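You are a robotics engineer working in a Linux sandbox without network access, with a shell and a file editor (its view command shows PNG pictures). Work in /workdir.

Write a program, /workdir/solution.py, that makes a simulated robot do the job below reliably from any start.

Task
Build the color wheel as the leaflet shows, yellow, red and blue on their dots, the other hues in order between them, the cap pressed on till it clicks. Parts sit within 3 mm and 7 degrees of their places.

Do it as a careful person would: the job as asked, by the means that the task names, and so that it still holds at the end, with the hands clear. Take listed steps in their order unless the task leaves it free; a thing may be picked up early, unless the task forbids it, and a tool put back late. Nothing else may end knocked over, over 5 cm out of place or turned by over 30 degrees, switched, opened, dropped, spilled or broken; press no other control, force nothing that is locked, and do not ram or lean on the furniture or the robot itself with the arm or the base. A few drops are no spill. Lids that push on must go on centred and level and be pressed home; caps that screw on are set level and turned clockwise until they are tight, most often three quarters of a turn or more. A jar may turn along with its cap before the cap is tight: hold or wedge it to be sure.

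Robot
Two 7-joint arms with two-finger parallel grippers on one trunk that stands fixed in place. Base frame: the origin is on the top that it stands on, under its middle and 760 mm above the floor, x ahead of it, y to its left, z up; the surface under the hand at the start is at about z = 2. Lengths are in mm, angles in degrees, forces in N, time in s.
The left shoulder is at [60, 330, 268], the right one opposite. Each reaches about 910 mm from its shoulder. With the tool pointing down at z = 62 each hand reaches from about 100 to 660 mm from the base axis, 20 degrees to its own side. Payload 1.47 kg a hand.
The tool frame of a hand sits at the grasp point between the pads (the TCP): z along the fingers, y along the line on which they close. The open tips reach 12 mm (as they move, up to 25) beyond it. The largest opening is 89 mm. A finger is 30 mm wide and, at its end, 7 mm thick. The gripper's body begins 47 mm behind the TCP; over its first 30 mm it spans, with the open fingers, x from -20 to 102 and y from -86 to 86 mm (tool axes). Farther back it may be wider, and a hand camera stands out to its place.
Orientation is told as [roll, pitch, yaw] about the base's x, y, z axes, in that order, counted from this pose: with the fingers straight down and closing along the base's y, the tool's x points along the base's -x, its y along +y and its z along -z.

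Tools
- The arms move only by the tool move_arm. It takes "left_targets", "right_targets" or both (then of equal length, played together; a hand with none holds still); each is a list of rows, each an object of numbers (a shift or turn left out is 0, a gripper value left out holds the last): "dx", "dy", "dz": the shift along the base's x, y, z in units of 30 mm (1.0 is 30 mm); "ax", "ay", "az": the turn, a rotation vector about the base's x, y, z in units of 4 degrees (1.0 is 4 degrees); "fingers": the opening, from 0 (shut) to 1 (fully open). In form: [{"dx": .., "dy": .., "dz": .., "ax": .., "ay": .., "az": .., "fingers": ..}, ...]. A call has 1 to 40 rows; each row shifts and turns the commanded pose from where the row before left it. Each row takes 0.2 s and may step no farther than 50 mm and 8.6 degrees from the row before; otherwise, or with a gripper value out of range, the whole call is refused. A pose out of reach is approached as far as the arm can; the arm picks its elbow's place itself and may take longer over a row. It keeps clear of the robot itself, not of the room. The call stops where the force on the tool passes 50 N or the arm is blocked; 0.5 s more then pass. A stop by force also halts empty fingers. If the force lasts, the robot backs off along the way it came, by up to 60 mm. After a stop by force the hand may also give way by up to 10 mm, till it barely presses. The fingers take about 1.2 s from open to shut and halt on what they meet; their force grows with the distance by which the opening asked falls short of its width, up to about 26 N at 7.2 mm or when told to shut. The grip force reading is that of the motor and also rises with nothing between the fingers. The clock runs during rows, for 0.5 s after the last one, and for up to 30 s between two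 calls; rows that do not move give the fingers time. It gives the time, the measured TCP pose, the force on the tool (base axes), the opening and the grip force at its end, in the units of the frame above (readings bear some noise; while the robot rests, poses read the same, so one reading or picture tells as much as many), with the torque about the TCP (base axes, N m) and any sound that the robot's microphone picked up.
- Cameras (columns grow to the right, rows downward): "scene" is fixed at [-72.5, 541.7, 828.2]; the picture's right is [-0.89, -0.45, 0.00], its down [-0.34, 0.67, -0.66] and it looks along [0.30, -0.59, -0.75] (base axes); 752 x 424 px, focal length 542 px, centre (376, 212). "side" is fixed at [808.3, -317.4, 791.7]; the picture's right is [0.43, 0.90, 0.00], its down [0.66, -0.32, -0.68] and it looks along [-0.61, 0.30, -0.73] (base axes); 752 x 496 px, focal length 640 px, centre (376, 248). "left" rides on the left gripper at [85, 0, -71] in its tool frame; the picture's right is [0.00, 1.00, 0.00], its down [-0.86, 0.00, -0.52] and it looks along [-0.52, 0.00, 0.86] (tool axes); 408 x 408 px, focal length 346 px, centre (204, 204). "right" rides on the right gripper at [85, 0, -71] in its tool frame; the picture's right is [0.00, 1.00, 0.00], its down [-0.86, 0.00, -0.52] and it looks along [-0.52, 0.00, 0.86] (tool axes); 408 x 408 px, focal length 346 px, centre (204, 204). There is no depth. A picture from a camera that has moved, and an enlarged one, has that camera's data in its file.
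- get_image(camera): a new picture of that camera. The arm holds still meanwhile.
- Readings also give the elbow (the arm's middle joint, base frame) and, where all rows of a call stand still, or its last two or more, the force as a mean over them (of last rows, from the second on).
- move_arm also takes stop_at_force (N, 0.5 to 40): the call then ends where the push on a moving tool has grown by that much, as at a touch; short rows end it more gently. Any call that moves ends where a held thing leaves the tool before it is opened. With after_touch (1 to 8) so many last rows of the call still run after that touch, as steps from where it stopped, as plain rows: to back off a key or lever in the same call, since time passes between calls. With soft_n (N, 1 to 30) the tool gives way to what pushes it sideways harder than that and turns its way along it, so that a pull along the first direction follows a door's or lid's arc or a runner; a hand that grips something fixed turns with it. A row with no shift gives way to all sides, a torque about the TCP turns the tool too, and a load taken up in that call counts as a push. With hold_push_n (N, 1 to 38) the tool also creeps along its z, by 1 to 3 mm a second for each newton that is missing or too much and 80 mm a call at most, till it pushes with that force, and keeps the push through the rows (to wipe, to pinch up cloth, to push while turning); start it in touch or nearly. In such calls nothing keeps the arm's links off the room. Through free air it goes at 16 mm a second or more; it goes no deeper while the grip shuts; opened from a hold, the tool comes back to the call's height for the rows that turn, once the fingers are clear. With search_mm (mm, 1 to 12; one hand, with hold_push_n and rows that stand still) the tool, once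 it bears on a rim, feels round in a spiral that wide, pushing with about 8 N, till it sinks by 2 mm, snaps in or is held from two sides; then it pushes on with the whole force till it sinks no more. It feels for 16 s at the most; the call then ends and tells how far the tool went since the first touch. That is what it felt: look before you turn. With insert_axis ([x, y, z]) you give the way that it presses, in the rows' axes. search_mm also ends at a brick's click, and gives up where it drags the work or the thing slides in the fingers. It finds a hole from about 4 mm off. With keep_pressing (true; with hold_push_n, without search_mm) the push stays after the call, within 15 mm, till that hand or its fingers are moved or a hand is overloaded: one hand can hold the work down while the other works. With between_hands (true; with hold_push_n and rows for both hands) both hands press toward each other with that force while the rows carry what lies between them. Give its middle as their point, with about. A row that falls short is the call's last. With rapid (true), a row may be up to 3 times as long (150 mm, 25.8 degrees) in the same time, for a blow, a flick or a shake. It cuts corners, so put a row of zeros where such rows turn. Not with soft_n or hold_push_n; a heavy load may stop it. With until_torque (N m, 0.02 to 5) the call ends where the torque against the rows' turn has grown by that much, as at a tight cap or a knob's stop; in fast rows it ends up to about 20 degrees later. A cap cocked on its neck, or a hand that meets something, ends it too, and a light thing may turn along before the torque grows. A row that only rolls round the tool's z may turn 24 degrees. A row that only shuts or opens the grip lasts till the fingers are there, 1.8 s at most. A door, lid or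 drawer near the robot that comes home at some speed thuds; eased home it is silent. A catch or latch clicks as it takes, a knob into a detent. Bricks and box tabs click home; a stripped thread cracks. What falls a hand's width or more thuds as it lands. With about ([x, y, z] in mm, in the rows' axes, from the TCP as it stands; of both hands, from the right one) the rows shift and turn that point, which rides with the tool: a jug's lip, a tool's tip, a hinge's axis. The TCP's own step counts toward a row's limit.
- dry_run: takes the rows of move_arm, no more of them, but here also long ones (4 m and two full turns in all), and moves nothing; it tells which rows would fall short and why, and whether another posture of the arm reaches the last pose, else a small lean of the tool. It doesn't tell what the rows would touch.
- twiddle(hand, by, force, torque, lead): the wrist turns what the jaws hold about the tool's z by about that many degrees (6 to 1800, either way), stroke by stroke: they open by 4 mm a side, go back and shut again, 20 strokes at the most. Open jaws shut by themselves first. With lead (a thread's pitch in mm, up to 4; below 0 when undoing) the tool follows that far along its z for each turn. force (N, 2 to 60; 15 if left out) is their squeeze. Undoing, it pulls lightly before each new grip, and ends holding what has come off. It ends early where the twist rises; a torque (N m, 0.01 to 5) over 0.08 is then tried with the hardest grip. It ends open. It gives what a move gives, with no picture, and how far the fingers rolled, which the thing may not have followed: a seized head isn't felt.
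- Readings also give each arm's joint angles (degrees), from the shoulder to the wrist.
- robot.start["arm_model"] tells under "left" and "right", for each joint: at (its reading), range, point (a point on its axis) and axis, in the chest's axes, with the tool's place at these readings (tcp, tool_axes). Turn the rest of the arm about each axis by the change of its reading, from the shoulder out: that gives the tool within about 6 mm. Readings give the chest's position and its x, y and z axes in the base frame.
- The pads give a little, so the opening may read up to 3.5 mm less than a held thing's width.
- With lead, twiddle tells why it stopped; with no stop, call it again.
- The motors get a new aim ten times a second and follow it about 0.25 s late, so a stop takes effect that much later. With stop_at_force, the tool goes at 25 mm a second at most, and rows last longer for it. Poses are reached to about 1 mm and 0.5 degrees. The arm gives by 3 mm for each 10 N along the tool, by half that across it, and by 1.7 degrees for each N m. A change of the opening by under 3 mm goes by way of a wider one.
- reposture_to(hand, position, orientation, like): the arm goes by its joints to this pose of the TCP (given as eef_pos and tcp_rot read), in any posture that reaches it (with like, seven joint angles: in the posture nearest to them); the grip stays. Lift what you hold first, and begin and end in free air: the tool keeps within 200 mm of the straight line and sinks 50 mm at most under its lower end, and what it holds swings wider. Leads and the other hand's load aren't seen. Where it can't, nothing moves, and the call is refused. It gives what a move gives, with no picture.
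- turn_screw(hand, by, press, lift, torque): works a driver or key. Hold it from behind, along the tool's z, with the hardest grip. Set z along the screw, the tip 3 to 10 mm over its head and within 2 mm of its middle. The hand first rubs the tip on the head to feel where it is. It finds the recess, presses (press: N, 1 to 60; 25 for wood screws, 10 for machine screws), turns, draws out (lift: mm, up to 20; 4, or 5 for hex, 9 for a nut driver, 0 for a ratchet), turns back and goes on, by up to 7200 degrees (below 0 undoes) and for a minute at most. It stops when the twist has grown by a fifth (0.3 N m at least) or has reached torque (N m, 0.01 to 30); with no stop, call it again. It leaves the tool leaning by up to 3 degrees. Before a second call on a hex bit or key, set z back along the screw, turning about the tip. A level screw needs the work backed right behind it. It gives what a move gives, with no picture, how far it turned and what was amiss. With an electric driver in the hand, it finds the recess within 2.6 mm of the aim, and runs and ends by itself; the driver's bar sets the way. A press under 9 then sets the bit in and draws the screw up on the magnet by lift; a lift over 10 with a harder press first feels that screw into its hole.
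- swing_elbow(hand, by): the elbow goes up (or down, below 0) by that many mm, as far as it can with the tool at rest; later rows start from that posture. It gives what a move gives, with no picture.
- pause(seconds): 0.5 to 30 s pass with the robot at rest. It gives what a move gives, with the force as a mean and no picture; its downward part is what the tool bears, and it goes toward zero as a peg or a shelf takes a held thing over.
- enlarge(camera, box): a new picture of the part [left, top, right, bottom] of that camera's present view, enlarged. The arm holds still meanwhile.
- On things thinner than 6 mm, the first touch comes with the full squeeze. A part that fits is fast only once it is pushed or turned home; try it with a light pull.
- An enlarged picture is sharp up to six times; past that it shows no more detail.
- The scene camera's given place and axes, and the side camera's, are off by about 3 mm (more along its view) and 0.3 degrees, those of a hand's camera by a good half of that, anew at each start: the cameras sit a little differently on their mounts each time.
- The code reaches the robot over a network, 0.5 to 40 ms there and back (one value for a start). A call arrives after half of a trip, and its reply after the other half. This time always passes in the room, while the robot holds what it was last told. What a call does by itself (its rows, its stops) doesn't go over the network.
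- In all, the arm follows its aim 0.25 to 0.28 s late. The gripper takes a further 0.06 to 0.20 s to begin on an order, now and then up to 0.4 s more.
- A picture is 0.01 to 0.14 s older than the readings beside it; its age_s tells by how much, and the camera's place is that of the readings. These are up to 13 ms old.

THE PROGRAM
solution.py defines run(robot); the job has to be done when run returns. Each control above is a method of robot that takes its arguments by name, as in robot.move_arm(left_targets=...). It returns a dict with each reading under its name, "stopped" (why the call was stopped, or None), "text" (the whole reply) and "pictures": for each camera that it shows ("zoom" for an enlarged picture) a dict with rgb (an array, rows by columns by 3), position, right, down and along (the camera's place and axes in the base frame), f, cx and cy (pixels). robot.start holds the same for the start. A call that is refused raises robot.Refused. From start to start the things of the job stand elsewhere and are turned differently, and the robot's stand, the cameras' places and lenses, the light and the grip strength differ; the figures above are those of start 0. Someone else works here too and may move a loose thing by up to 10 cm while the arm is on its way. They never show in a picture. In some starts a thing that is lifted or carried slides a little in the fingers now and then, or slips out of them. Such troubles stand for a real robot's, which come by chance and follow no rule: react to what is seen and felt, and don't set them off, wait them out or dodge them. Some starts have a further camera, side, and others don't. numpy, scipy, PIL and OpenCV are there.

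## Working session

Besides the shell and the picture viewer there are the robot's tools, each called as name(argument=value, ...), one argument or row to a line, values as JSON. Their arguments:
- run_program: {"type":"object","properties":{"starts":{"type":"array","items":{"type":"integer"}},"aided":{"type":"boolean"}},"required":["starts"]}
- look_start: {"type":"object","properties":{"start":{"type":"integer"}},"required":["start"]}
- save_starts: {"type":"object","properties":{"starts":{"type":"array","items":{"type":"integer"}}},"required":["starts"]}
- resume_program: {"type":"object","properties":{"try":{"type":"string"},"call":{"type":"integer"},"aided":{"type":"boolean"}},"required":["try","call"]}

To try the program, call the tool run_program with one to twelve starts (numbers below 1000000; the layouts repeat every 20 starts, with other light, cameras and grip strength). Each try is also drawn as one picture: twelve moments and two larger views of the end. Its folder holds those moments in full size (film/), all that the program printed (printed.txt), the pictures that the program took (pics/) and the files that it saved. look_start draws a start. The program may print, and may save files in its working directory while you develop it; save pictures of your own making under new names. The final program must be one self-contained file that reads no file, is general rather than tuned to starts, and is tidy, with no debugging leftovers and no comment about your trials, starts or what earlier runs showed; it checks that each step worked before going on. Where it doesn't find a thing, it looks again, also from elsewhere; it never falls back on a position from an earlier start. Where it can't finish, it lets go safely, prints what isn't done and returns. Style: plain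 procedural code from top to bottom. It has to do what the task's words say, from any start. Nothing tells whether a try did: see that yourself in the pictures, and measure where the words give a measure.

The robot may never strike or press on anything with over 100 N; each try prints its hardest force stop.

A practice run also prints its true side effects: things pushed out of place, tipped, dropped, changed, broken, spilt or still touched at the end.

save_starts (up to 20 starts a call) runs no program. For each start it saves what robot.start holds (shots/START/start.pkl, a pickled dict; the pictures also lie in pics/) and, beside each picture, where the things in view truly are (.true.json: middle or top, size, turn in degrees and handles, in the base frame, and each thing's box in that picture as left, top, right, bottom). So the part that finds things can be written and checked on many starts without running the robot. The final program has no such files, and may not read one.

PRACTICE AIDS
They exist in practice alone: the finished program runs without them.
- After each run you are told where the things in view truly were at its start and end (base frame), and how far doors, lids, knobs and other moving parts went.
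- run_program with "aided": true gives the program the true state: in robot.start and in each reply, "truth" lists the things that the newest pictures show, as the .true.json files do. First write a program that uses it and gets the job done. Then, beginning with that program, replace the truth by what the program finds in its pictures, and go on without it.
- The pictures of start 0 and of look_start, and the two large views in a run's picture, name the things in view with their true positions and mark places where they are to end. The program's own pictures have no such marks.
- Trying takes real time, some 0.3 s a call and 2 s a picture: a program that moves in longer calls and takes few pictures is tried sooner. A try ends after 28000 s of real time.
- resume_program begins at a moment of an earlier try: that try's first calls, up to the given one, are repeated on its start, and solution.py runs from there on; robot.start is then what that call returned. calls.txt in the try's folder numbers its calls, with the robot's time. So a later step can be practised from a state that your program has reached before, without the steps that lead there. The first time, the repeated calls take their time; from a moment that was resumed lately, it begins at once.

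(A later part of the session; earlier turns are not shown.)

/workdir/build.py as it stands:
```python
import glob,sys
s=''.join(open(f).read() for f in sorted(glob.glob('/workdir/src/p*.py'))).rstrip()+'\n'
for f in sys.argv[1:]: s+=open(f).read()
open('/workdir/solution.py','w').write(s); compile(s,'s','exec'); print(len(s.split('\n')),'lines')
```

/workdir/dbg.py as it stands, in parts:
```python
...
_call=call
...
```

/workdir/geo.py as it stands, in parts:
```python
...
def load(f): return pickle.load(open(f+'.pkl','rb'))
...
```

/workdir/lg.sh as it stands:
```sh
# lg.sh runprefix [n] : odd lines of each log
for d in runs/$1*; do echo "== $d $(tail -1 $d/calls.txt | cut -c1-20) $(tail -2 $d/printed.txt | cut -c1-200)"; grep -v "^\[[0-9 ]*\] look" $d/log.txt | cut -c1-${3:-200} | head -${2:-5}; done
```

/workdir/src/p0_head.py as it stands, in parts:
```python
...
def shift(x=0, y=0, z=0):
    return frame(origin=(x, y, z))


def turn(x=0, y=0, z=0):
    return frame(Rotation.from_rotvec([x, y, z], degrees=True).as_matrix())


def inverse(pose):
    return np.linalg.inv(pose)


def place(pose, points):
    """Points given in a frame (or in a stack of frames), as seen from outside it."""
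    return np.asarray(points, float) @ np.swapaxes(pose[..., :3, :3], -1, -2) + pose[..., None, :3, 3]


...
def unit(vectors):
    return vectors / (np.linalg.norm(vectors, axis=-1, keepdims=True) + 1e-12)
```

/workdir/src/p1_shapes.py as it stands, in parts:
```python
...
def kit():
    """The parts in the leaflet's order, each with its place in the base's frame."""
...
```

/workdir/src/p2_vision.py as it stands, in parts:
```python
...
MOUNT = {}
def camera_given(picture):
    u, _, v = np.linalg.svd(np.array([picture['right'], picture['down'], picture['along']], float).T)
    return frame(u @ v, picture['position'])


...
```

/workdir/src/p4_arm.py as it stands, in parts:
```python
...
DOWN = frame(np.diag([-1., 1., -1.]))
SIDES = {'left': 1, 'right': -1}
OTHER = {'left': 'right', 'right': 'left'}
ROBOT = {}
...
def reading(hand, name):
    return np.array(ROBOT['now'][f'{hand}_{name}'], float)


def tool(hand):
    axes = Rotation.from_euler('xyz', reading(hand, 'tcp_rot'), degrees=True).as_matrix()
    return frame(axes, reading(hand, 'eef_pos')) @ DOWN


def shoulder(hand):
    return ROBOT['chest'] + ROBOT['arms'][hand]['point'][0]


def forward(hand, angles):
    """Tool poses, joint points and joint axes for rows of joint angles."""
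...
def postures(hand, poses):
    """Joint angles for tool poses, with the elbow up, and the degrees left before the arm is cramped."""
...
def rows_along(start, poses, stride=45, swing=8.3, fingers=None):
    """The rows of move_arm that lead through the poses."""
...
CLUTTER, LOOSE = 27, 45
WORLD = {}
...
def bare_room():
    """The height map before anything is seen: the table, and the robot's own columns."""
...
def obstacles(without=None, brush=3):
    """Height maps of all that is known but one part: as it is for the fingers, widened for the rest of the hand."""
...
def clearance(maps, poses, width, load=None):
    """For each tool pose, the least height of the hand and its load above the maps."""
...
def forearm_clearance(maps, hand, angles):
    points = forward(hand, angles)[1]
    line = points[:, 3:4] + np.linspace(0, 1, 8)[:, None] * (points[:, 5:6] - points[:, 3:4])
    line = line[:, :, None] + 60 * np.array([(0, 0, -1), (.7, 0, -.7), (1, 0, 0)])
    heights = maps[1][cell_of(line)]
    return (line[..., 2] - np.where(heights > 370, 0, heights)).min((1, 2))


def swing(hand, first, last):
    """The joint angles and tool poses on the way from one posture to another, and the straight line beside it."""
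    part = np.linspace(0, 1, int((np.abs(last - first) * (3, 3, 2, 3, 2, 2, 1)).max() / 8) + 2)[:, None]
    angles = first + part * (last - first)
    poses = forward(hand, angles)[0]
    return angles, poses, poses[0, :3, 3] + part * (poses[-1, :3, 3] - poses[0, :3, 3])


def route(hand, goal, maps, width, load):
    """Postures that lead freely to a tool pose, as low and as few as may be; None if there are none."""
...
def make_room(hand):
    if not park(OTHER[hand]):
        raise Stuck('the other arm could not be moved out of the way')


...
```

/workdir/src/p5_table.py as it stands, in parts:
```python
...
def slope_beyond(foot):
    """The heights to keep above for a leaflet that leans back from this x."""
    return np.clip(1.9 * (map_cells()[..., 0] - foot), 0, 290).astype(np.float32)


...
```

View /workdir/v/a.png

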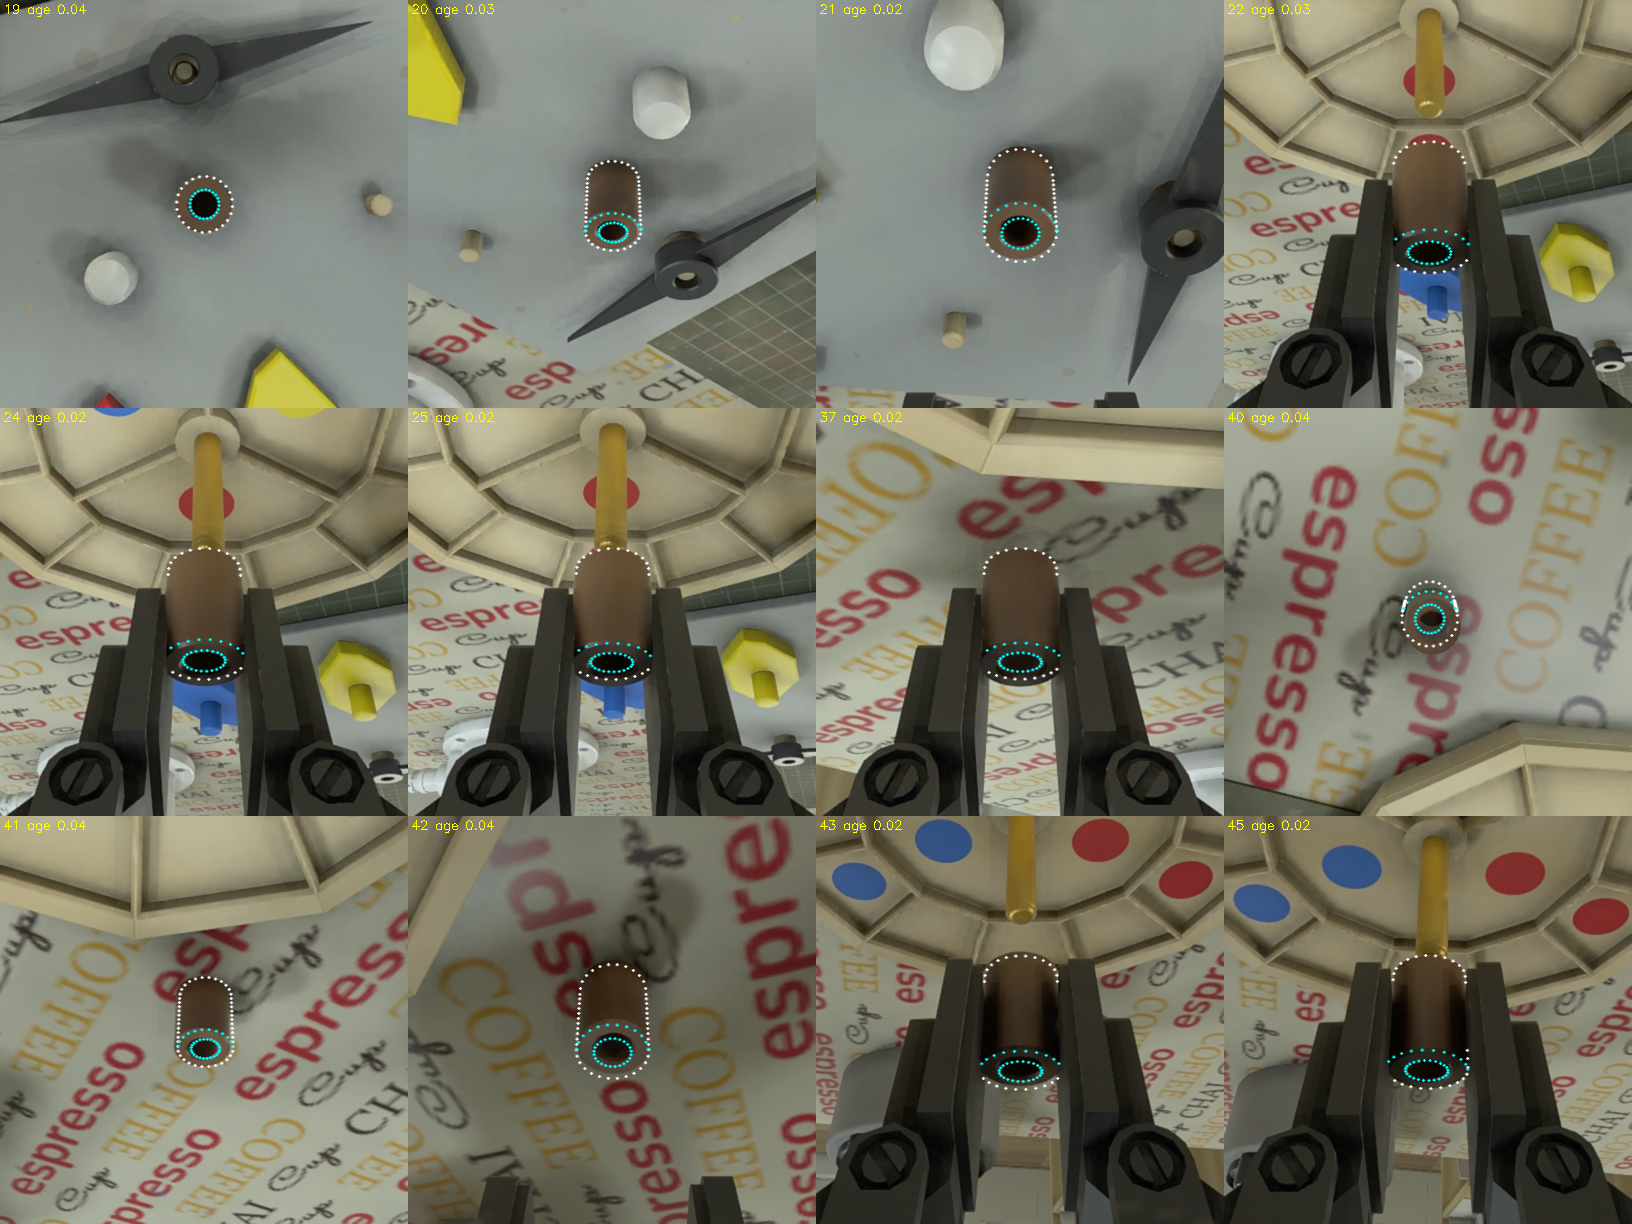

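```bash
cd /workdir && for s in 3 17; do sh lg.sh 016_start$s 900 150 | grep -v "held v\|base_in_place True\|support\|locate\|pick_up True" | cut -c1-140 | head -32; done
```

```text
== runs/016_start3 741 1026.8 s move_ar Not finished: no grip was found for the pointer.
[43 55] map_room trays ['[ 267.  -222.6   10.2] y0.2 t0.1', '[266.9 342.9  10.1] y0.3 t0.1'] (3.9s)
[65 89] calibrate [267.1  60.    2.1] y0.0 t0.0 share 0.92 L [ 86.9   0.2 -72.3] R [ 83.6  -0.9 -70.5] (1.1s)
[65 89] note_parts missing [] (49.7s)
[71 128] inspect collar 0.85 [ 217.  -241.    10.2] y-7.5 t0.0 mid [ 217. -241.   22.] v[19, 20]  
[71 128] plan collar left lean 15 pitch 15 c[-1.  0. 17.] rest None (1.6s)
[96 164] lower high 0.4 
[106 180] inspect collar 0.70 [267.   60.4  25.3] y-167.5 t0.0 mid [267.   60.4  37.1] v[26, 27]  (2.9s)
[106 180] install DONE collar (6.5s)
[115 196] inspect pointer 0.77 [ 266.6 -298.    15.4] y0.1 t0.0 mid [ 266.6 -298.    20.8] v[28, 29]  (1.2s)
[115 196] plan pointer left lean 15 pitch 15 c[ 9.  0. 12.] rest None 
[139 228] lower high 15.9 
[148 235] lower high 16.1 
[156 242] lower high 16.6 
[164 250] lower high 16.1 
[172 263] lower high 2.3 
[175 267] put_aside [141.  -46.2  -0.1] y-44.8 t0.9 
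[183 281] inspect pointer 0.75 [141.7 -47.2   1.6] y-44.8 t0.0 mid [141.7 -47.2   7. ] v[44, 45]  (2.3s)
[183 281] plan pointer left lean 15 pitch 15 c[ 9.  0. 12.] rest None 
[203 306] lower high 16.2 
[214 314] lower high 16.1 
[226 324] lower high 16.3 
[236 333] lower high 16.3 
[246 347] lower high 2.3 
[249 352] put_aside [141.7 -47.   -0.1] y-44.6 t0.4 
[257 364] inspect pointer 0.73 [142.2 -47.8   1.6] y-44.5 t0.1 mid [142.2 -47.8   7. ] v[65, 66]  (2.3s)
[257 364] plan pointer left lean 15 pitch 15 c[ 9.  0. 12.] rest None 
[275 387] lower high 16.0 
[284 394] lower high 16.1 
[292 401] lower high 16.6 
[302 410] lower high 16.3 
[312 425] lower high 2.4 
== runs/016_start17 585 1219.5 s move_ar Not finished: the collar could not be put in its place.
[43 57] map_room trays ['[ 266.9 -472.2   11. ] y0.5 t0.2', '[267.1  93.1  10.3] y0.1 t0.1'] (3.8s)
[49 70]    ! refused reposture_to it found no way there; nothing moved [ 247. -206.  140.] [ 71.  24.   0. 101.   0.  56. -79.]
[49 70] travel left False to [ 246.9 -206.3  139.7] y-150.0 t179.8 at [ 294.6 -146.5  129.7] y60.0 t166.2 q [ 60.  14.  -0. 119.  18.  42. 1
[64 91] calibrate [ 267.8 -193.8    2.1] y0.9 t0.0 share 0.91 L [ 84.5  -0.3 -70. ] R [ 86.4   1.6 -69.6] (1.1s)
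[64 91] note_parts missing [] (40.3s)
[70 129] inspect collar 0.51 [ 171.5 -550.8   10.2] y142.9 t89.1 mid [ 160.  -548.1   10.4] v[19, 20]  (2.7s)
[76 148] inspect collar 0.56 [ 171.5 -550.7   10.2] y84.4 t89.6 mid [ 160.  -547.9   10.3] v[21, 22]  (2.6s)
[76 148] plan collar right lean 15 pitch 75 c[15. -0. 19.] rest [145.9 -93.1  10.2] y-50.6 t89.6 (27.8s)
[94 204] lower high 2.2 
[97 208] put_aside [146.6 -93.1   8.4] y-37.9 t89.0 
[104 220] inspect collar 0.63 [146.  -93.5  11.3] y-149.5 t92.6 mid [156.2 -87.6  10.8] v[26, 27]  (2.5s)
[104 220] plan collar right lean 18 pitch 105 c[ 2.  0. 24.] rest [143.7  11.9  11.3] y30.5 t92.6 (17.9s)
[121 263] lower high 3.2 
[124 267] put_aside [141.9  11.6  10.4] y30.3 t93.9 
[132 280] inspect collar 0.69 [142.1  11.3  10.4] y-53.7 t90.5 mid [131.9   5.4  10.3] v[31, 32]  (2.9s)
[132 280] plan collar right lean 14 pitch 105 c[ 2.  0. 24.] rest [144.9   2.9  10.4] y-98.7 t90.5 (18.3s)
[149 325] lower high 2.1 
[152 329] put_aside [144.8   1.8   8.5] y80.5 t90.5 
[159 342] inspect collar 0.68 [144.6   1.5  10.5] y83.6 t90.7 mid [133.1   4.5  10.4] v[36, 37]  (2.5s)
[159 342] plan collar left lean 14 pitch 105 c[ 8.  0. 22.] rest [144.9   3.   10.5] y83.6 t90.7 (16.0s)
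[186 396] lower high 2.1 
[189 400] put_aside [144.4   3.    8.6] y81.0 t90.5 
[193 405]    ! refused reposture_to it found no way there; nothing moved [ 167. -135.  266.] [  77.    0.    0.  110.    0.   70. -133.]
[193 405] travel left False to [ 166.8 -134.9  265.9] y150.0 t179.8 at [ 267.5 -158.4  288.8] y-90.0 t148.9 q [ 68.  -8.  -4. 126.  22.  35.
[193 405]    ! refused reposture_to it found no way there; nothing moved [ 155. -163.  266.] [  79.    5.    0.  105.    0.   70. -116.]
[193 405] travel left False to [ 155.  -163.1  265.9] y165.0 t179.8 at [ 267.5 -158.4  288.8] y-90.0 t148.9 q [ 68.  -8.  -4. 126.  22.  35.
[193 405]    ! refused reposture_to it found no way there; nothing moved [ 151. -193.  266.] [  80.   11.    0.   98.    0.   72. -100.]
[193 405] travel left False to [ 150.9 -193.4  265.9] y180.0 t179.8 at [ 267.5 -158.4  288.8] y-90.0 t148.9 q [ 68.  -8.  -4. 126.  22.  35.
[205 419] follow_base [ 267.9 -193.8    2.2] y1.0 t0.1 0.93 (1.3s)
[247 476] note_parts missing [] (22.7s)
[247 476] resurvey  (25.7s)
```

```bash
cd /workdir && grep -h "travel .* False" runs/016_start*/log.txt | cut -c1-230 | awk '!s[$4 $6 $7 $8 $9]++' | head -14; cat > x3.py <<'E'
def run(robot):
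    ROBOT.update(link=robot, now=robot.start, arms=robot.start['arm_model'], chest=np.array(robot.start['chest position'], float))
    WORLD.update(base=None, parts=kit(), room=np.maximum(bare_room(), slope_beyond(350)))
    for hand in SIDES: MOUNT[hand] = inverse(tool(hand)) @ camera_given(robot.start['pictures'][hand])
    rng=np.random.default_rng(int(abs(tool('left')[0,3]*100))); out=[]
    for hand in SIDES:
        make_room(hand); maps=obstacles(); s=SIDES[hand]
        n=0
        while n<130:
            P=shift(rng.uniform(110,330),s*rng.uniform(-330,520),rng.choice([100,130,200,290]))@turn(z=rng.uniform(0,360))@turn(y=rng.choice([0,15,30,45,-15,-30,-45]))@DOWN
            q,sl=postures(hand,P[None])
            if sl[0]<4 or clearance(maps,P[None],40)[0]<15 or forearm_clearance(maps,hand,q)[0]<0: continue
            n+=1
            rows=rows_along(tool(hand),[P],1500,170); 
            q0=reading(hand,'joint angles'); o=Rotation.from_matrix((P@DOWN)[:3,:3]).as_euler('xyz',degrees=True)
            way=route(hand,P,[np.maximum(m,LOOSE) for m in maps],89,None)
            if way is None: out.append((hand,'noroute',q0,q[0],P,'')); continue
            for a,pose in zip(way,[*forward(hand,np.array(way))[0][:-1],P]):
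                q0=reading(hand,'joint angles'); o=Rotation.from_matrix((pose@DOWN)[:3,:3]).as_euler('xyz',degrees=True); t=ROBOT['now']['t']
                try:
                    r=_call('reposture_to',hand=hand,position=pose[:3,3].tolist(),orientation=o.tolist(),like=a.tolist()); out.append((hand,'ok',q0,a,pose,(r['stopped'],reading(hand,'joint angles'),r['t']-t)))
                except robot.Refused as e:
                    txt=robot.dry_run(**{hand+'_targets':rows_along(tool(hand),swing(hand,q0,a)[1][::-1][::6][::-1],1500,170)[:40]})['text']
                    out.append((hand,'refused',q0,a,pose,(str(e),txt,reading(OTHER[hand],'joint angles')))); break
    _pk.dump((out,ROBOT['arms'],ROBOT['chest']),open('ref.pkl','wb'))
E
python build.py dbg.py x3.py
```

```text
[81 152] travel right False to [198.5 -57.8 117.2] y134.4 t136.1 at [ 242.9 -345.2  117.4] y-89.4 t136.1 q [ 36. -29.   0. 168. -34.  75. 146.] want [  36.  -15.    0.  159.   54.   58. -137.] 
[49 70] travel left False to [ 246.9 -206.3  139.7] y-150.0 t179.8 at [ 294.6 -146.5  129.7] y60.0 t166.2 q [ 60.  14.  -0. 119.  18.  42. 107.] want [ 71.  24.   0. 101.   0.  56. -79.] 
[193 405] travel left False to [ 166.8 -134.9  265.9] y150.0 t179.8 at [ 267.5 -158.4  288.8] y-90.0 t148.9 q [ 68.  -8.  -4. 126.  22.  35. -42.] want [  77.    0.    0.  110.    0.   70. -133.] 
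[193 405] travel left False to [ 155.  -163.1  265.9] y165.0 t179.8 at [ 267.5 -158.4  288.8] y-90.0 t148.9 q [ 68.  -8.  -4. 126.  22.  35. -42.] want [  79.    5.    0.  105.    0.   70. -116.] 
[193 405] travel left False to [ 150.9 -193.4  265.9] y180.0 t179.8 at [ 267.5 -158.4  288.8] y-90.0 t148.9 q [ 68.  -8.  -4. 126.  22.  35. -42.] want [  80.   11.    0.   98.    0.   72. -100.] 
[531 734] travel right False to [156.  -41.2 120.9] y-165.0 t158.8 at [146.3 -50.6  93.7] y-44.8 t178.0 q [ 69. -21.   5. 162.   0.  40. 118.] want [  62.  -11.    0.  147.   18.   60. -144.] (1.3s)
[141 203] travel right False to [169.  -62.4 113.3] y45.0 t166.2 at [144.3 -95.  125.9] y-165.1 t158.8 q [  58.  -23.   -0.  156.   16.   63. -146.] want [ 65. -14.   0. 151.   6.  57.  16.] 
1478 lines
```

run_program(
  starts=[17,15],
  aided=true,
)

```text
start 17: the program ran to its end; ended at 842 s after 350 calls; force stops 0; side effects: none; picture: runs/017_start17/film.png
truly, at the start (base frame, mm): color wheel base middle [268.0, -194.0, 35.0], turned -89.0 degrees; yellow tile middle [267.0, 65.0, 23.0], turned -90.0 degrees; amber tile middle [363.0, -31.0, 18.0], turned -107.0 degrees; orange tile middle [209.0, 120.0, 23.0], turned 90.0 degrees; vermilion tile middle [331.0, 192.0, 21.0], turned -96.0 degrees; red tile middle [185.0, -35.0, 17.0], turned -81.0 degrees; magenta tile middle [342.0, 125.0, 21.0], turned 96.0 degrees; violet tile middle [162.0, 182.0, 18.0], turned 75.0 degrees; indigo tile middle [267.0, 120.0, 21.0], turned -98.0 degrees; blue tile middle [325.0, 65.0, 23.0], turned 80.0 degrees; teal tile middle [208.0, 23.0, 21.0], turned -9.0 degrees; green tile middle [290.0, -28.0, 20.0], turned 33.0 degrees; lime tile middle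 [267.0, 175.0, 21.0], turned 80.0 degrees; yellow center piece middle [268.0, -346.0, 20.0], turned -88.0 degrees; red center piece middle [316.0, -435.0, 23.0], turned 179.0 degrees; blue center piece middle [207.0, -413.0, 23.0], turned -90.0 degrees
truly, at the end (base frame, mm): color wheel base middle [268.0, -194.0, 35.0], turned -89.0 degrees; yellow tile middle [267.0, 65.0, 23.0], turned -90.0 degrees; amber tile middle [363.0, -31.0, 18.0], turned -107.0 degrees; orange tile middle [209.0, 120.0, 23.0], turned 90.0 degrees; vermilion tile middle [331.0, 192.0, 21.0], turned -96.0 degrees; red tile middle [185.0, -35.0, 17.0], turned -81.0 degrees; magenta tile middle [342.0, 125.0, 21.0], turned 96.0 degrees; violet tile middle [162.0, 182.0, 18.0], turned 75.0 degrees; indigo tile middle [267.0, 120.0, 21.0], turned -98.0 degrees; blue tile middle [325.0, 65.0, 23.0], turned 80.0 degrees; teal tile middle [208.0, 23.0, 21.0], turned -9.0 degrees; green tile middle [290.0, -28.0, 20.0], turned 33.0 degrees; lime tile middle [267.0, 175.0, 21.0], turned 80.0 degrees; yellow center piece middle [268.0, -346.0, 20.0], turned -88.0 degrees; red center piece middle [316.0, -435.0, 23.0], turned 179.0 degrees; blue center piece middle [207.0, -413.0, 23.0], turned -90.0 degrees

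start 15: the program ran to its end; ended at 913 s after 370 calls; force stops 0; side effects: none; picture: runs/017_start15/film.png
truly, at the start (base frame, mm): color wheel base middle [267.0, 60.0, 35.0], turned -90.0 degrees; yellow tile middle [267.0, 315.0, 23.0], turned -90.0 degrees; amber tile middle [339.0, 251.0, 21.0], turned 119.0 degrees; orange tile middle [209.0, 370.0, 23.0], turned 90.0 degrees; vermilion tile middle [325.0, 425.0, 21.0], turned -80.0 degrees; red tile middle [183.0, 219.0, 19.0], turned -53.0 degrees; magenta tile middle [325.0, 370.0, 21.0], turned -105.0 degrees; violet tile middle [189.0, 438.0, 23.0], turned -42.0 degrees; indigo tile middle [267.0, 370.0, 21.0], turned -98.0 degrees; blue tile middle [325.0, 315.0, 23.0], turned 80.0 degrees; teal tile middle [209.0, 315.0, 21.0], turned -80.0 degrees; green tile middle [267.0, 260.0, 23.0], turned 90.0 degrees; lime tile middle [259.0, 461.0, 19.0], turned 39.0 degrees; yellow center piece middle [265.0, -163.0, 23.0], turned -90.0 degrees; red center piece middle [303.0, -80.0, 15.0], turned 17.0 degrees; blue center piece middle [207.0, -163.0, 23.0], turned -90.0 degrees
truly, at the end (base frame, mm): color wheel base middle [267.0, 60.0, 35.0], turned -90.0 degrees; yellow tile middle [267.0, 315.0, 23.0], turned -90.0 degrees; amber tile middle [339.0, 251.0, 21.0], turned 119.0 degrees; orange tile middle [209.0, 370.0, 23.0], turned 90.0 degrees; vermilion tile middle [325.0, 425.0, 21.0], turned -80.0 degrees; red tile middle [183.0, 219.0, 19.0], turned -53.0 degrees; magenta tile middle [325.0, 370.0, 21.0], turned -105.0 degrees; violet tile middle [189.0, 438.0, 23.0], turned -42.0 degrees; indigo tile middle [267.0, 370.0, 21.0], turned -98.0 degrees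; blue tile middle [325.0, 315.0, 23.0], turned 80.0 degrees; teal tile middle [209.0, 315.0, 21.0], turned -80.0 degrees; green tile middle [267.0, 260.0, 23.0], turned 90.0 degrees; lime tile middle [259.0, 461.0, 19.0], turned 39.0 degrees; yellow center piece middle [265.0, -163.0, 23.0], turned -90.0 degrees; red center piece middle [303.0, -80.0, 15.0], turned 17.0 degrees; blue center piece middle [207.0, -163.0, 23.0], turned -90.0 degrees
```

```bash
cd /workdir && cat > t25.py <<'E'
from dev import *
from collections import Counter
np.set_printoptions(precision=0)
for s in (17,15):
    out,arms,chest=pickle.load(open('runs/017_start%d/ref.pkl'%s,'rb')); ROBOT.update(arms=arms,chest=chest)
    print(s,Counter(o[1] for o in out),shoulder('left'),shoulder('right'))
    print(' stops',Counter(o[5][0] for o in out if o[1]=='ok'),' offposture',sum(np.abs(o[5][1]-o[3]).max()>15 for o in out if o[1]=='ok'))
    n=0
    for h,k,q0,q,P,x in out:
        if k=='ok': continue
        n+=1
        if n>13: break
        pts=forward(h,q[None])[1][0]
        print(h[0],k[:3],q0[[0,1,3,4,5,6]],q[[0,1,3,4,5,6]],P[:3,3],'cam',place(P,[(90,0,-80)])[0],'wr',pts[5],x and (x[0][:25],x[1][:90].replace('\n',' ')))
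E
python t25.py | cut -c1-290
```

```text
17 Counter({'ok': 316, 'refused': 15}) [ 60. 330. 268.] [  60. -330.  268.]
 stops Counter({None: 316})  offposture 1
l ref [  68.   23.   89.   12.   96. -133.] [  74.   34.   75.   14.   98. -152.] [ 141. -183.  200.] cam [ 114. -157.  314.] wr [ 213. -203.  447.] ('it found no way there; no', 'left hand would fall short: row 2 (row 2: the arm would meet the other arm; short by 60.0 ')
l ref [  70.   33.   61.   -2.   86. -156.] [  76.   13.  106.   -0.   61. -134.] [ 184. -185.  200.] cam [ 106. -139.  280.] wr [ 166. -111.  447.] ('it found no way there; no', 'left hand would fall short: row 2, 3 (row 2: the arm would meet the other arm; short by 29')
l ref [  70.   33.   61.   -2.   86. -156.] [ 91.   6. 102. -26.  89. -56.] [ 161. -115.  290.] cam [  58. -173.  314.] wr [  55. -102.  525.] ('it found no way there; no', 'left hand would fall short: row 2, 3 (row 2: the arm would meet the other arm; short by 71')
l ref [ 58.  21. 108.  19.  50.  89.] [ 78.  20.  81.   0.  79. 153.] [ 184. -234.  290.] cam [ 207. -147.  370.] wr [ 168. -160.  537.] ('it found no way there; no', 'left hand would fall short: row 2 (row 2: the arm would meet the other arm; short by 37.0 ')
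l ref [ 34. -75. 171. -13.  82.  85.] [ 82.  10. 110.  -0.  61.  80.] [ 130. -179.  200.] cam [ 220. -183.  280.] wr [ 119. -104.  447.] ('it found no way there; no', 'left hand would fall short: row 6 (row 6: the arm would meet the other arm; short by 55.0 ')
l ref [70. 34. 86.  2. 91.  4.] [ 77.  11. 109.  16.  65.  69.] [ 123. -171.  200.] cam [ 231. -172.  254.] wr [ 161. -100.  446.] ('it found no way there; no', 'left hand would fall short: row 2 (row 2: the arm would meet the other arm; short by 60.0 ')
l ref [ 54. -32. 139. -28.  84. -65.] [78. 38. 68.  0. 74.  0.] [ 198. -303.  200.] cam [ 217. -391.  280.] wr [ 181. -229.  447.] ('it found no way there; no', 'left hand would fall short: row 5 (row 5: the arm would meet the other arm; short by 112.0')
l ref [ 54. -32. 139. -28.  84. -65.] [ 22. -64. 168. -26.  92. 123.] [213. 385. 200.] cam [207. 423. 314.] wr [164. 289. 435.] ('it found no way there; no', 'every row is in reach')
l ref [ 37. -17. 151. -15.  56. -45.] [76. 31. 78.  5. 86. 18.] [ 175. -217.  200.] cam [ 234. -307.  254.] wr [ 191. -199.  457.] ('it found no way there; no', 'left hand would fall short: row 5 (row 5: the arm would meet the other arm; short by 68.0 ')
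l ref [ 76.  -8. 122.  15.  65. -44.] [ 80.  -4. 136.  34.  25. -57.] [ 125. -174.  200.] cam [ 113. -210.  314.] wr [117.  -2. 393.] ('it found no way there; no', 'left hand would fall short: row 1, 2 (row 1: the arm would meet the other arm; short by 44')
r ref [ 77.   6. 100.  -0.  74. 156.] [ 89.  21.  79. -11. 108. 158.] [116. 125. 290.] cam [129.  90. 404.] wr [ 68. 174. 539.] ('it found no way there; no', 'right hand would fall short: row 1, 2 (row 1: the arm would meet the other arm; short by 1')
r ref [ 68.   5. 120. -16.  46.  54.] [ 73.  25.  77.  12.  68. -51.] [207. 295. 290.] cam [174. 352. 391.] wr [212. 170. 516.] ('it found no way there; no', 'right hand would fall short: row 1, 2, 3 (row 1: the arm would meet the other arm; short b')
r ref [ 48. -12. 126.  -2.  78.  10.] [78. 24. 88. 10. 79. 40.] [133. 209. 200.] cam [221. 270. 254.] wr [167. 173. 453.] ('it found no way there; no', 'right hand would fall short: row 3 (row 3: the arm would meet the other arm; short by 89.0')
15 Counter({'ok': 334, 'refused': 15}) [ 60. 330. 268.] [  60. -330.  268.]
 stops Counter({None: 334})  offposture 2
l ref [ 66.  35.  73.   0.  72. 130.] [70. 40. 66. 21. 96. 43.] [ 164. -229.  200.] cam [ 270. -280.  224.] wr [ 254. -215.  442.] ('it found no way there; no', 'left hand would fall short: row 2 (row 2: the arm would meet the other arm; short by 30.0 ')
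l ref [ 74.  13. 122.  -5.  60. 163.] [ 80.  24. 114.  48.  26.  98.] [ 136. -270.  100.] cam [ 196. -168.  124.] wr [ 139. -117.  308.] ('it found no way there; no', 'left hand would fall short: row 3 (row 3: the arm would meet the other arm; short by 38.0 ')
l ref [ 49.   7. 100.  14.  69. -77.] [ 74.  21. 106.  -0.  53. -47.] [ 213. -198.  130.] cam [ 167. -275.  210.] wr [ 192. -125.  377.] ('it found no way there; no', 'left hand would fall short: row 2 (row 2: the arm would meet the other arm; short by 58.0 ')
l ref [ 58. -32. 163.   2.  49. 148.] [  71.   17.  103.   34.   64. -107.] [ 140. -218.  200.] cam [ 104. -231.  314.] wr [ 215. -115.  425.] ('it found no way there; no', 'left hand would fall short: row 5, 6 (row 5: the arm would meet the other arm; short by 15')
l ref [ 75. -54. 149. -19. 110. -38.] [77. 16. 87. -0. 77. 99.] [ 181. -214.  290.] cam [ 265. -181.  370.] wr [ 165. -140.  537.] ('it found no way there; no', 'left hand would fall short: row 5 (row 5: the arm would meet the other arm; short by 24.0 ')
l ref [ 67.  28. 101.  -0.  51. -46.] [ 75.  26.  73.  -0.  82. -24.] [ 211. -250.  290.] cam [ 197. -339.  370.] wr [ 192. -177.  537.] ('it found no way there; no', 'left hand would fall short: row 2 (row 2: the arm would meet the other arm; short by 78.0 ')
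l ref [ 67.  28. 101.  -0.  51. -46.] [  79.   17.  100.   -0.   63. -106.] [ 169. -211.  200.] cam [  80. -203.  280.] wr [ 154. -136.  447.] ('it found no way there; no', 'left hand would fall short: row 2 (row 2: the arm would meet the other arm; short by 100.0')
l ref [ 67.  28. 101.  -0.  51. -46.] [ 75.  15. 124.  45.  19. -68.] [ 199. -226.  130.] cam [ 190. -263.  244.] wr [164. -66. 329.] ('it found no way there; no', 'left hand would fall short: row 3 (row 3: the arm would meet the other arm; short by 6.0 m')
l ref [  6. -47. 160.   1.  67.  88.] [ 81.   5. 100.  -0.  74.  40.] [ 142. -170.  290.] cam [ 211. -228.  370.] wr [130. -95. 537.] ('it found no way there; no', 'left hand would fall short: row 5 (row 5: the arm would meet the other arm; short by 46.0 ')
l ref [ 48. -48. 145.   2.  83. 117.] [ 82.  19.  82. -12. 106. -24.] [ 179. -108.  290.] cam [ 147. -221.  314.] wr [ 131. -161.  538.] ('it found no way there; no', 'left hand would fall short: row 5 (row 5: the arm would meet the other arm; short by 19.0 ')
l ref [ 50. -19. 141.  18.  60.  75.] [ 73.  29.  97.  17.  46. -65.] [ 202. -276.  130.] cam [ 161. -329.  231.] wr [ 205. -159.  360.] ('it found no way there; no', 'left hand would fall short: row 4 (row 4: the arm would meet the other arm; short by 4.0 m')
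r ref [ 63. -50. 146.   1.  84. 120.] [ 85.   8.  99. -16.  71.  84.] [165. 191. 290.] cam [231. 198. 391.] wr [101. 109. 526.] ('it found no way there; no', 'right hand would fall short: row 4 (row 4: the arm would meet the other arm; short by 36.0')
r ref [ 62.  -9. 144.  -0.  45. -44.] [  86.    4.  120.  -16.   48. -118.] [133. 180. 200.] cam [ 44. 120. 254.] wr [ 89.  69. 429.] ('it found no way there; no', 'right hand would fall short: row 2 (row 2: the arm would meet the other arm; short by 49.0')
```

```bash
cd /workdir && cat > t26.py <<'E'
from dev import *
np.set_printoptions(precision=0)
D=[]
for s in (17,15):
    out,arms,chest=pickle.load(open('runs/017_start%d/ref.pkl'%s,'rb')); ROBOT.update(arms=arms,chest=chest)
    for h,k,q0,q,P,x in out:
        A,PP,_=swing(h,q0,q); pts=forward(h,A)[1]; o=shoulder(OTHER[h])[:2]
        d=lambda p: np.linalg.norm(p[...,:2]-o,axis=-1)
        D.append((k=='refused',d(pts[-1,5]),d(place(P,[(0,0,-100)]))[0],d(place(P,[(90,0,-80)]))[0],d(place(PP,[(90,0,-80)])).min(),pts[-1,5,2]))
D=np.array(D); k=D[:,0]>0
print(D[k][D[k,1].argsort()][:,1:].T); ok=D[~k]; ok=ok[ok[:,1].argsort()][:24]; print(ok[:,1:].T)
for sp in ((200,240,420),(200,330,400),(170,400,380),(250,400,380),(120,430,350)):
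    P=shift(*(shoulder('left')*(1,1,0)+sp))@DOWN; q=postures('left',P[None])[0]; print(sp,q[0],forward('left',q)[1][0][3])
E
python t26.py | cut -c1-220; python -c "
import cv2,numpy as np
cv2.imwrite('v/a.png',np.vstack([np.hstack([cv2.imread('shots/%d/pics/000_scene.png'%s) for s in r]) for r in ((17,5),(9,11))]))" || ls shots/17 shots/17/pics
```

```text
[[156. 158. 184. 185. 190. 199. 201. 202. 216. 217. 221. 224. 225. 226. 227. 228. 228. 234. 244. 244. 245. 250. 251. 262. 265. 279. 284. 333. 615. 628.]
 [162. 140. 203. 158. 142. 162. 157. 171. 162. 168. 170. 174. 162. 169. 145. 182. 199. 166. 202. 191. 180. 159. 182. 172. 180. 194. 214. 219. 654. 685.]
 [250. 168. 139. 175. 172. 182. 235. 137. 129. 253. 116. 101. 216. 216. 212. 137. 157. 217. 120. 196. 182. 103. 233. 211. 109. 155. 146. 132. 633. 767.]
 [250. 168. 139. 175. 172. 182. 235. 137. 109. 253. 116. 101. 216. 216. 212. 129. 139. 217. 120. 175. 182. 103. 219. 208. 109. 155. 140. 130. 446. 445.]
 [539. 447. 538. 457. 453. 447. 537. 537. 447. 537. 516. 360. 526. 442. 308. 531. 525. 447. 377. 447. 537. 509. 446. 429. 425. 518. 329. 393. 357. 435.]]
[[156. 199. 209. 216. 216. 220. 227. 229. 230. 232. 232. 233. 233. 234. 234. 236. 236. 237. 238. 241. 243. 243. 244. 246.]
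 [196. 249. 198. 217. 214. 207. 240. 248. 194. 203. 230. 216. 225. 228. 242. 228. 284. 268. 229. 177. 267. 254. 305. 202.]
 [143. 211. 286. 179. 298. 190. 183. 336. 275. 126. 218. 305. 244. 166. 161. 308. 235. 353. 177. 152. 340. 335. 269. 164.]
 [143. 211. 282. 179. 298. 190. 183. 336. 171. 126. 218. 305. 244. 166. 161. 308. 235. 221. 177. 152. 340. 183. 158. 164.]
 [534. 373. 544. 471. 347. 537. 425. 444. 345. 350. 382. 377. 349. 537. 443. 356. 506. 533. 537. 339. 491. 543. 514. 345.]]
(200, 240, 420) [-50. -29.   0. 112.  -0.  97. 130.] [ -1. 257. 550.]
(200, 330, 400) [-59. -16.   0. 105.  -0.  91. 121.] [ 44. 303. 564.]
(170, 400, 380) [-67.  -8.   0. 100.  -0.  87. 113.] [ 65. 342. 565.]
(250, 400, 380) [-58.  -0.   0.  92.  -0.  88. 122.] [ 87. 373. 561.]
(120, 430, 350) [-74.  -6.   0. 104.  -0.  82. 106.] [ 66. 350. 565.]
```

View /workdir/v/a.png

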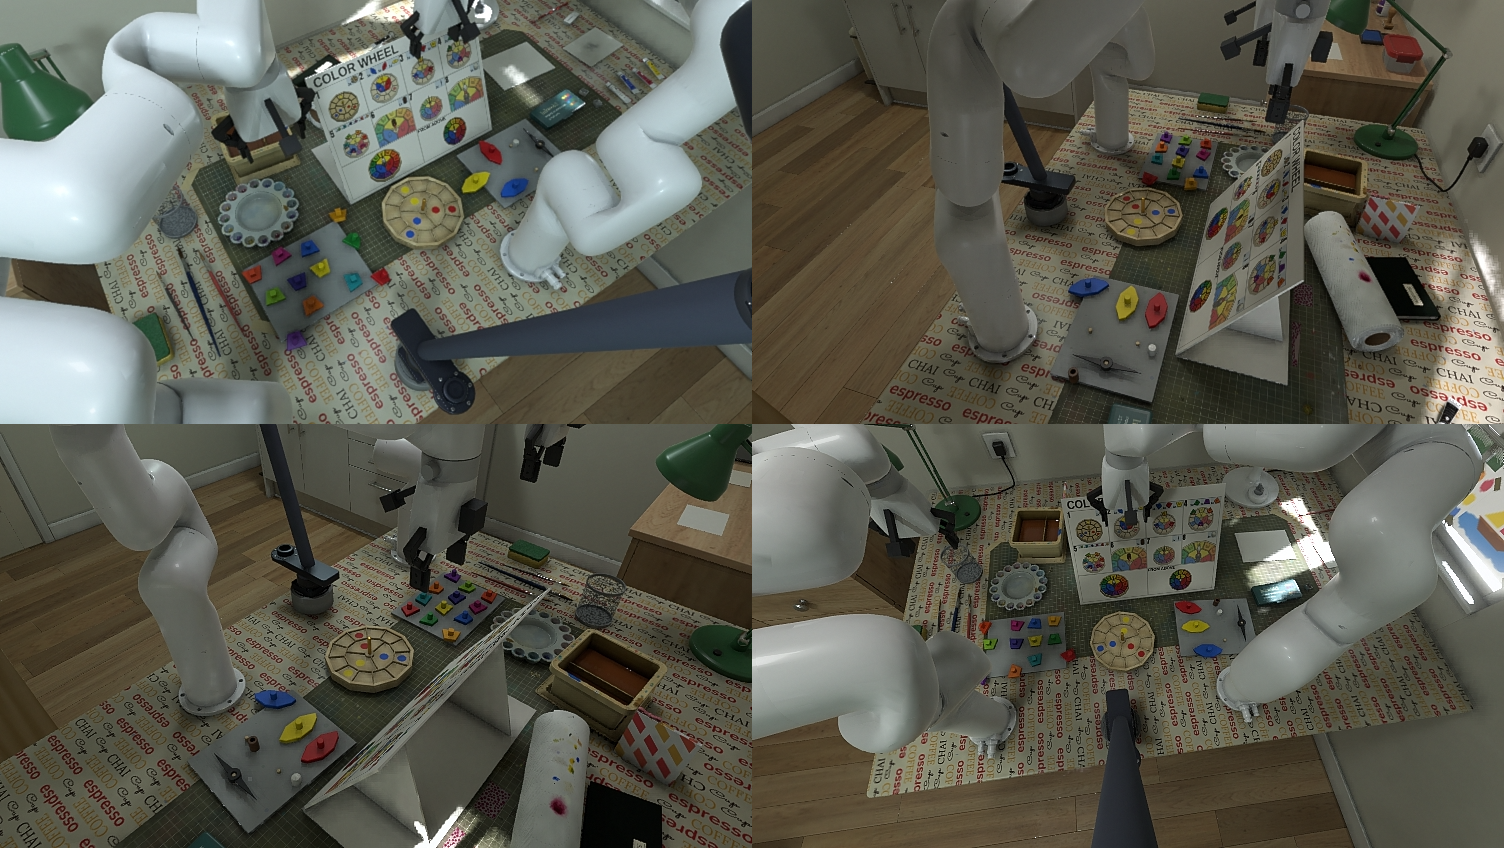

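```bash
cd /workdir && cat > t27.py <<'E'
from dev import *
np.set_printoptions(precision=0)
def ray(s,u,v):
    p=pickle.load(open('shots/%d/start.pkl'%s,'rb'))['pictures']['scene']; return np.array(p['position']),unit(np.array(p['right'])*(u-p['cx'])+np.array(p['down'])*(v-p['cy'])+np.array(p['along'])*p['f'])
def lev(s,u,v,z): o,d=ray(s,u,v); return o+d*(z-o[2])/d[2]
B={5:(632,138),9:(728,228),11:(203,86)}; S={5:(598,14),9:(695,55),11:(50,60)}
A=[];b=[]
for s in B:
    base=lev(s,*B[s],20); print(s,base,[lev(s,*S[s],z)-base*(1,1,0) for z in (300,400,500)])
print('17',[lev(17,45,105,z) for z in (300,400,500)])
print('table corners 11',lev(11,720,282,2),lev(11,612,40,2),lev(11,115,372,2),lev(11,178,60,2))
import json
print({s:[t['centre'][:2] for t in (lambda j: j if isinstance(j,list) else j.get('things',j))(json.load(open(glob.glob('shots/%d/pics/*scene.true.json'%s)[0]))) if 'base' in t['name']] for s in range(20)})
E
python t27.py 2>&1 | cut -c1-600
```

```text
5 [806. 549.  20.] [array([-170.,  153.,  300.]), array([-225., -181.,  400.]), array([-279., -515.,  500.])]
9 [806. 417.  20.] [array([-203.,  117.,  300.]), array([-180., -181.,  400.]), array([-156., -479.,  500.])]
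11 [811. 491.  20.] [array([-200.,  186.,  300.]), array([-347.,   45.,  400.]), array([-493.,  -96.,  500.])]
17 [array([686., 365., 300.]), array([550., 335., 400.]), array([414., 305., 500.])]
table corners 11 [ -68. -929.    2.] [  875. -1085.     2.] [-77. 607.   2.] [984. 613.   2.]
{0: [[222.0, -59.0]], 1: [[220.0, -19.0]], 2: [[225.0, 35.0]], 3: [[267.0, 60.0]], 4: [[266.0, -88.0]], 5: [[229.0, 39.0]], 6: [[230.0, 4.0]], 7: [[243.0, -23.0]], 8: [[263.0, -17.0]], 9: [[240.0, -69.0]], 10: [[267.0, -90.0]], 11: [[235.0, -33.0]], 12: [[267.0, 2.0]], 13: [[222.0, 22.0]], 14: [[220.0, -60.0]], 15: [[267.0, 60.0]], 16: [[233.0, -7.0]], 17: [[268.0, -194.0]], 18: [[222.0, -6.0]], 19: [[234.0, -73.0]]}
```

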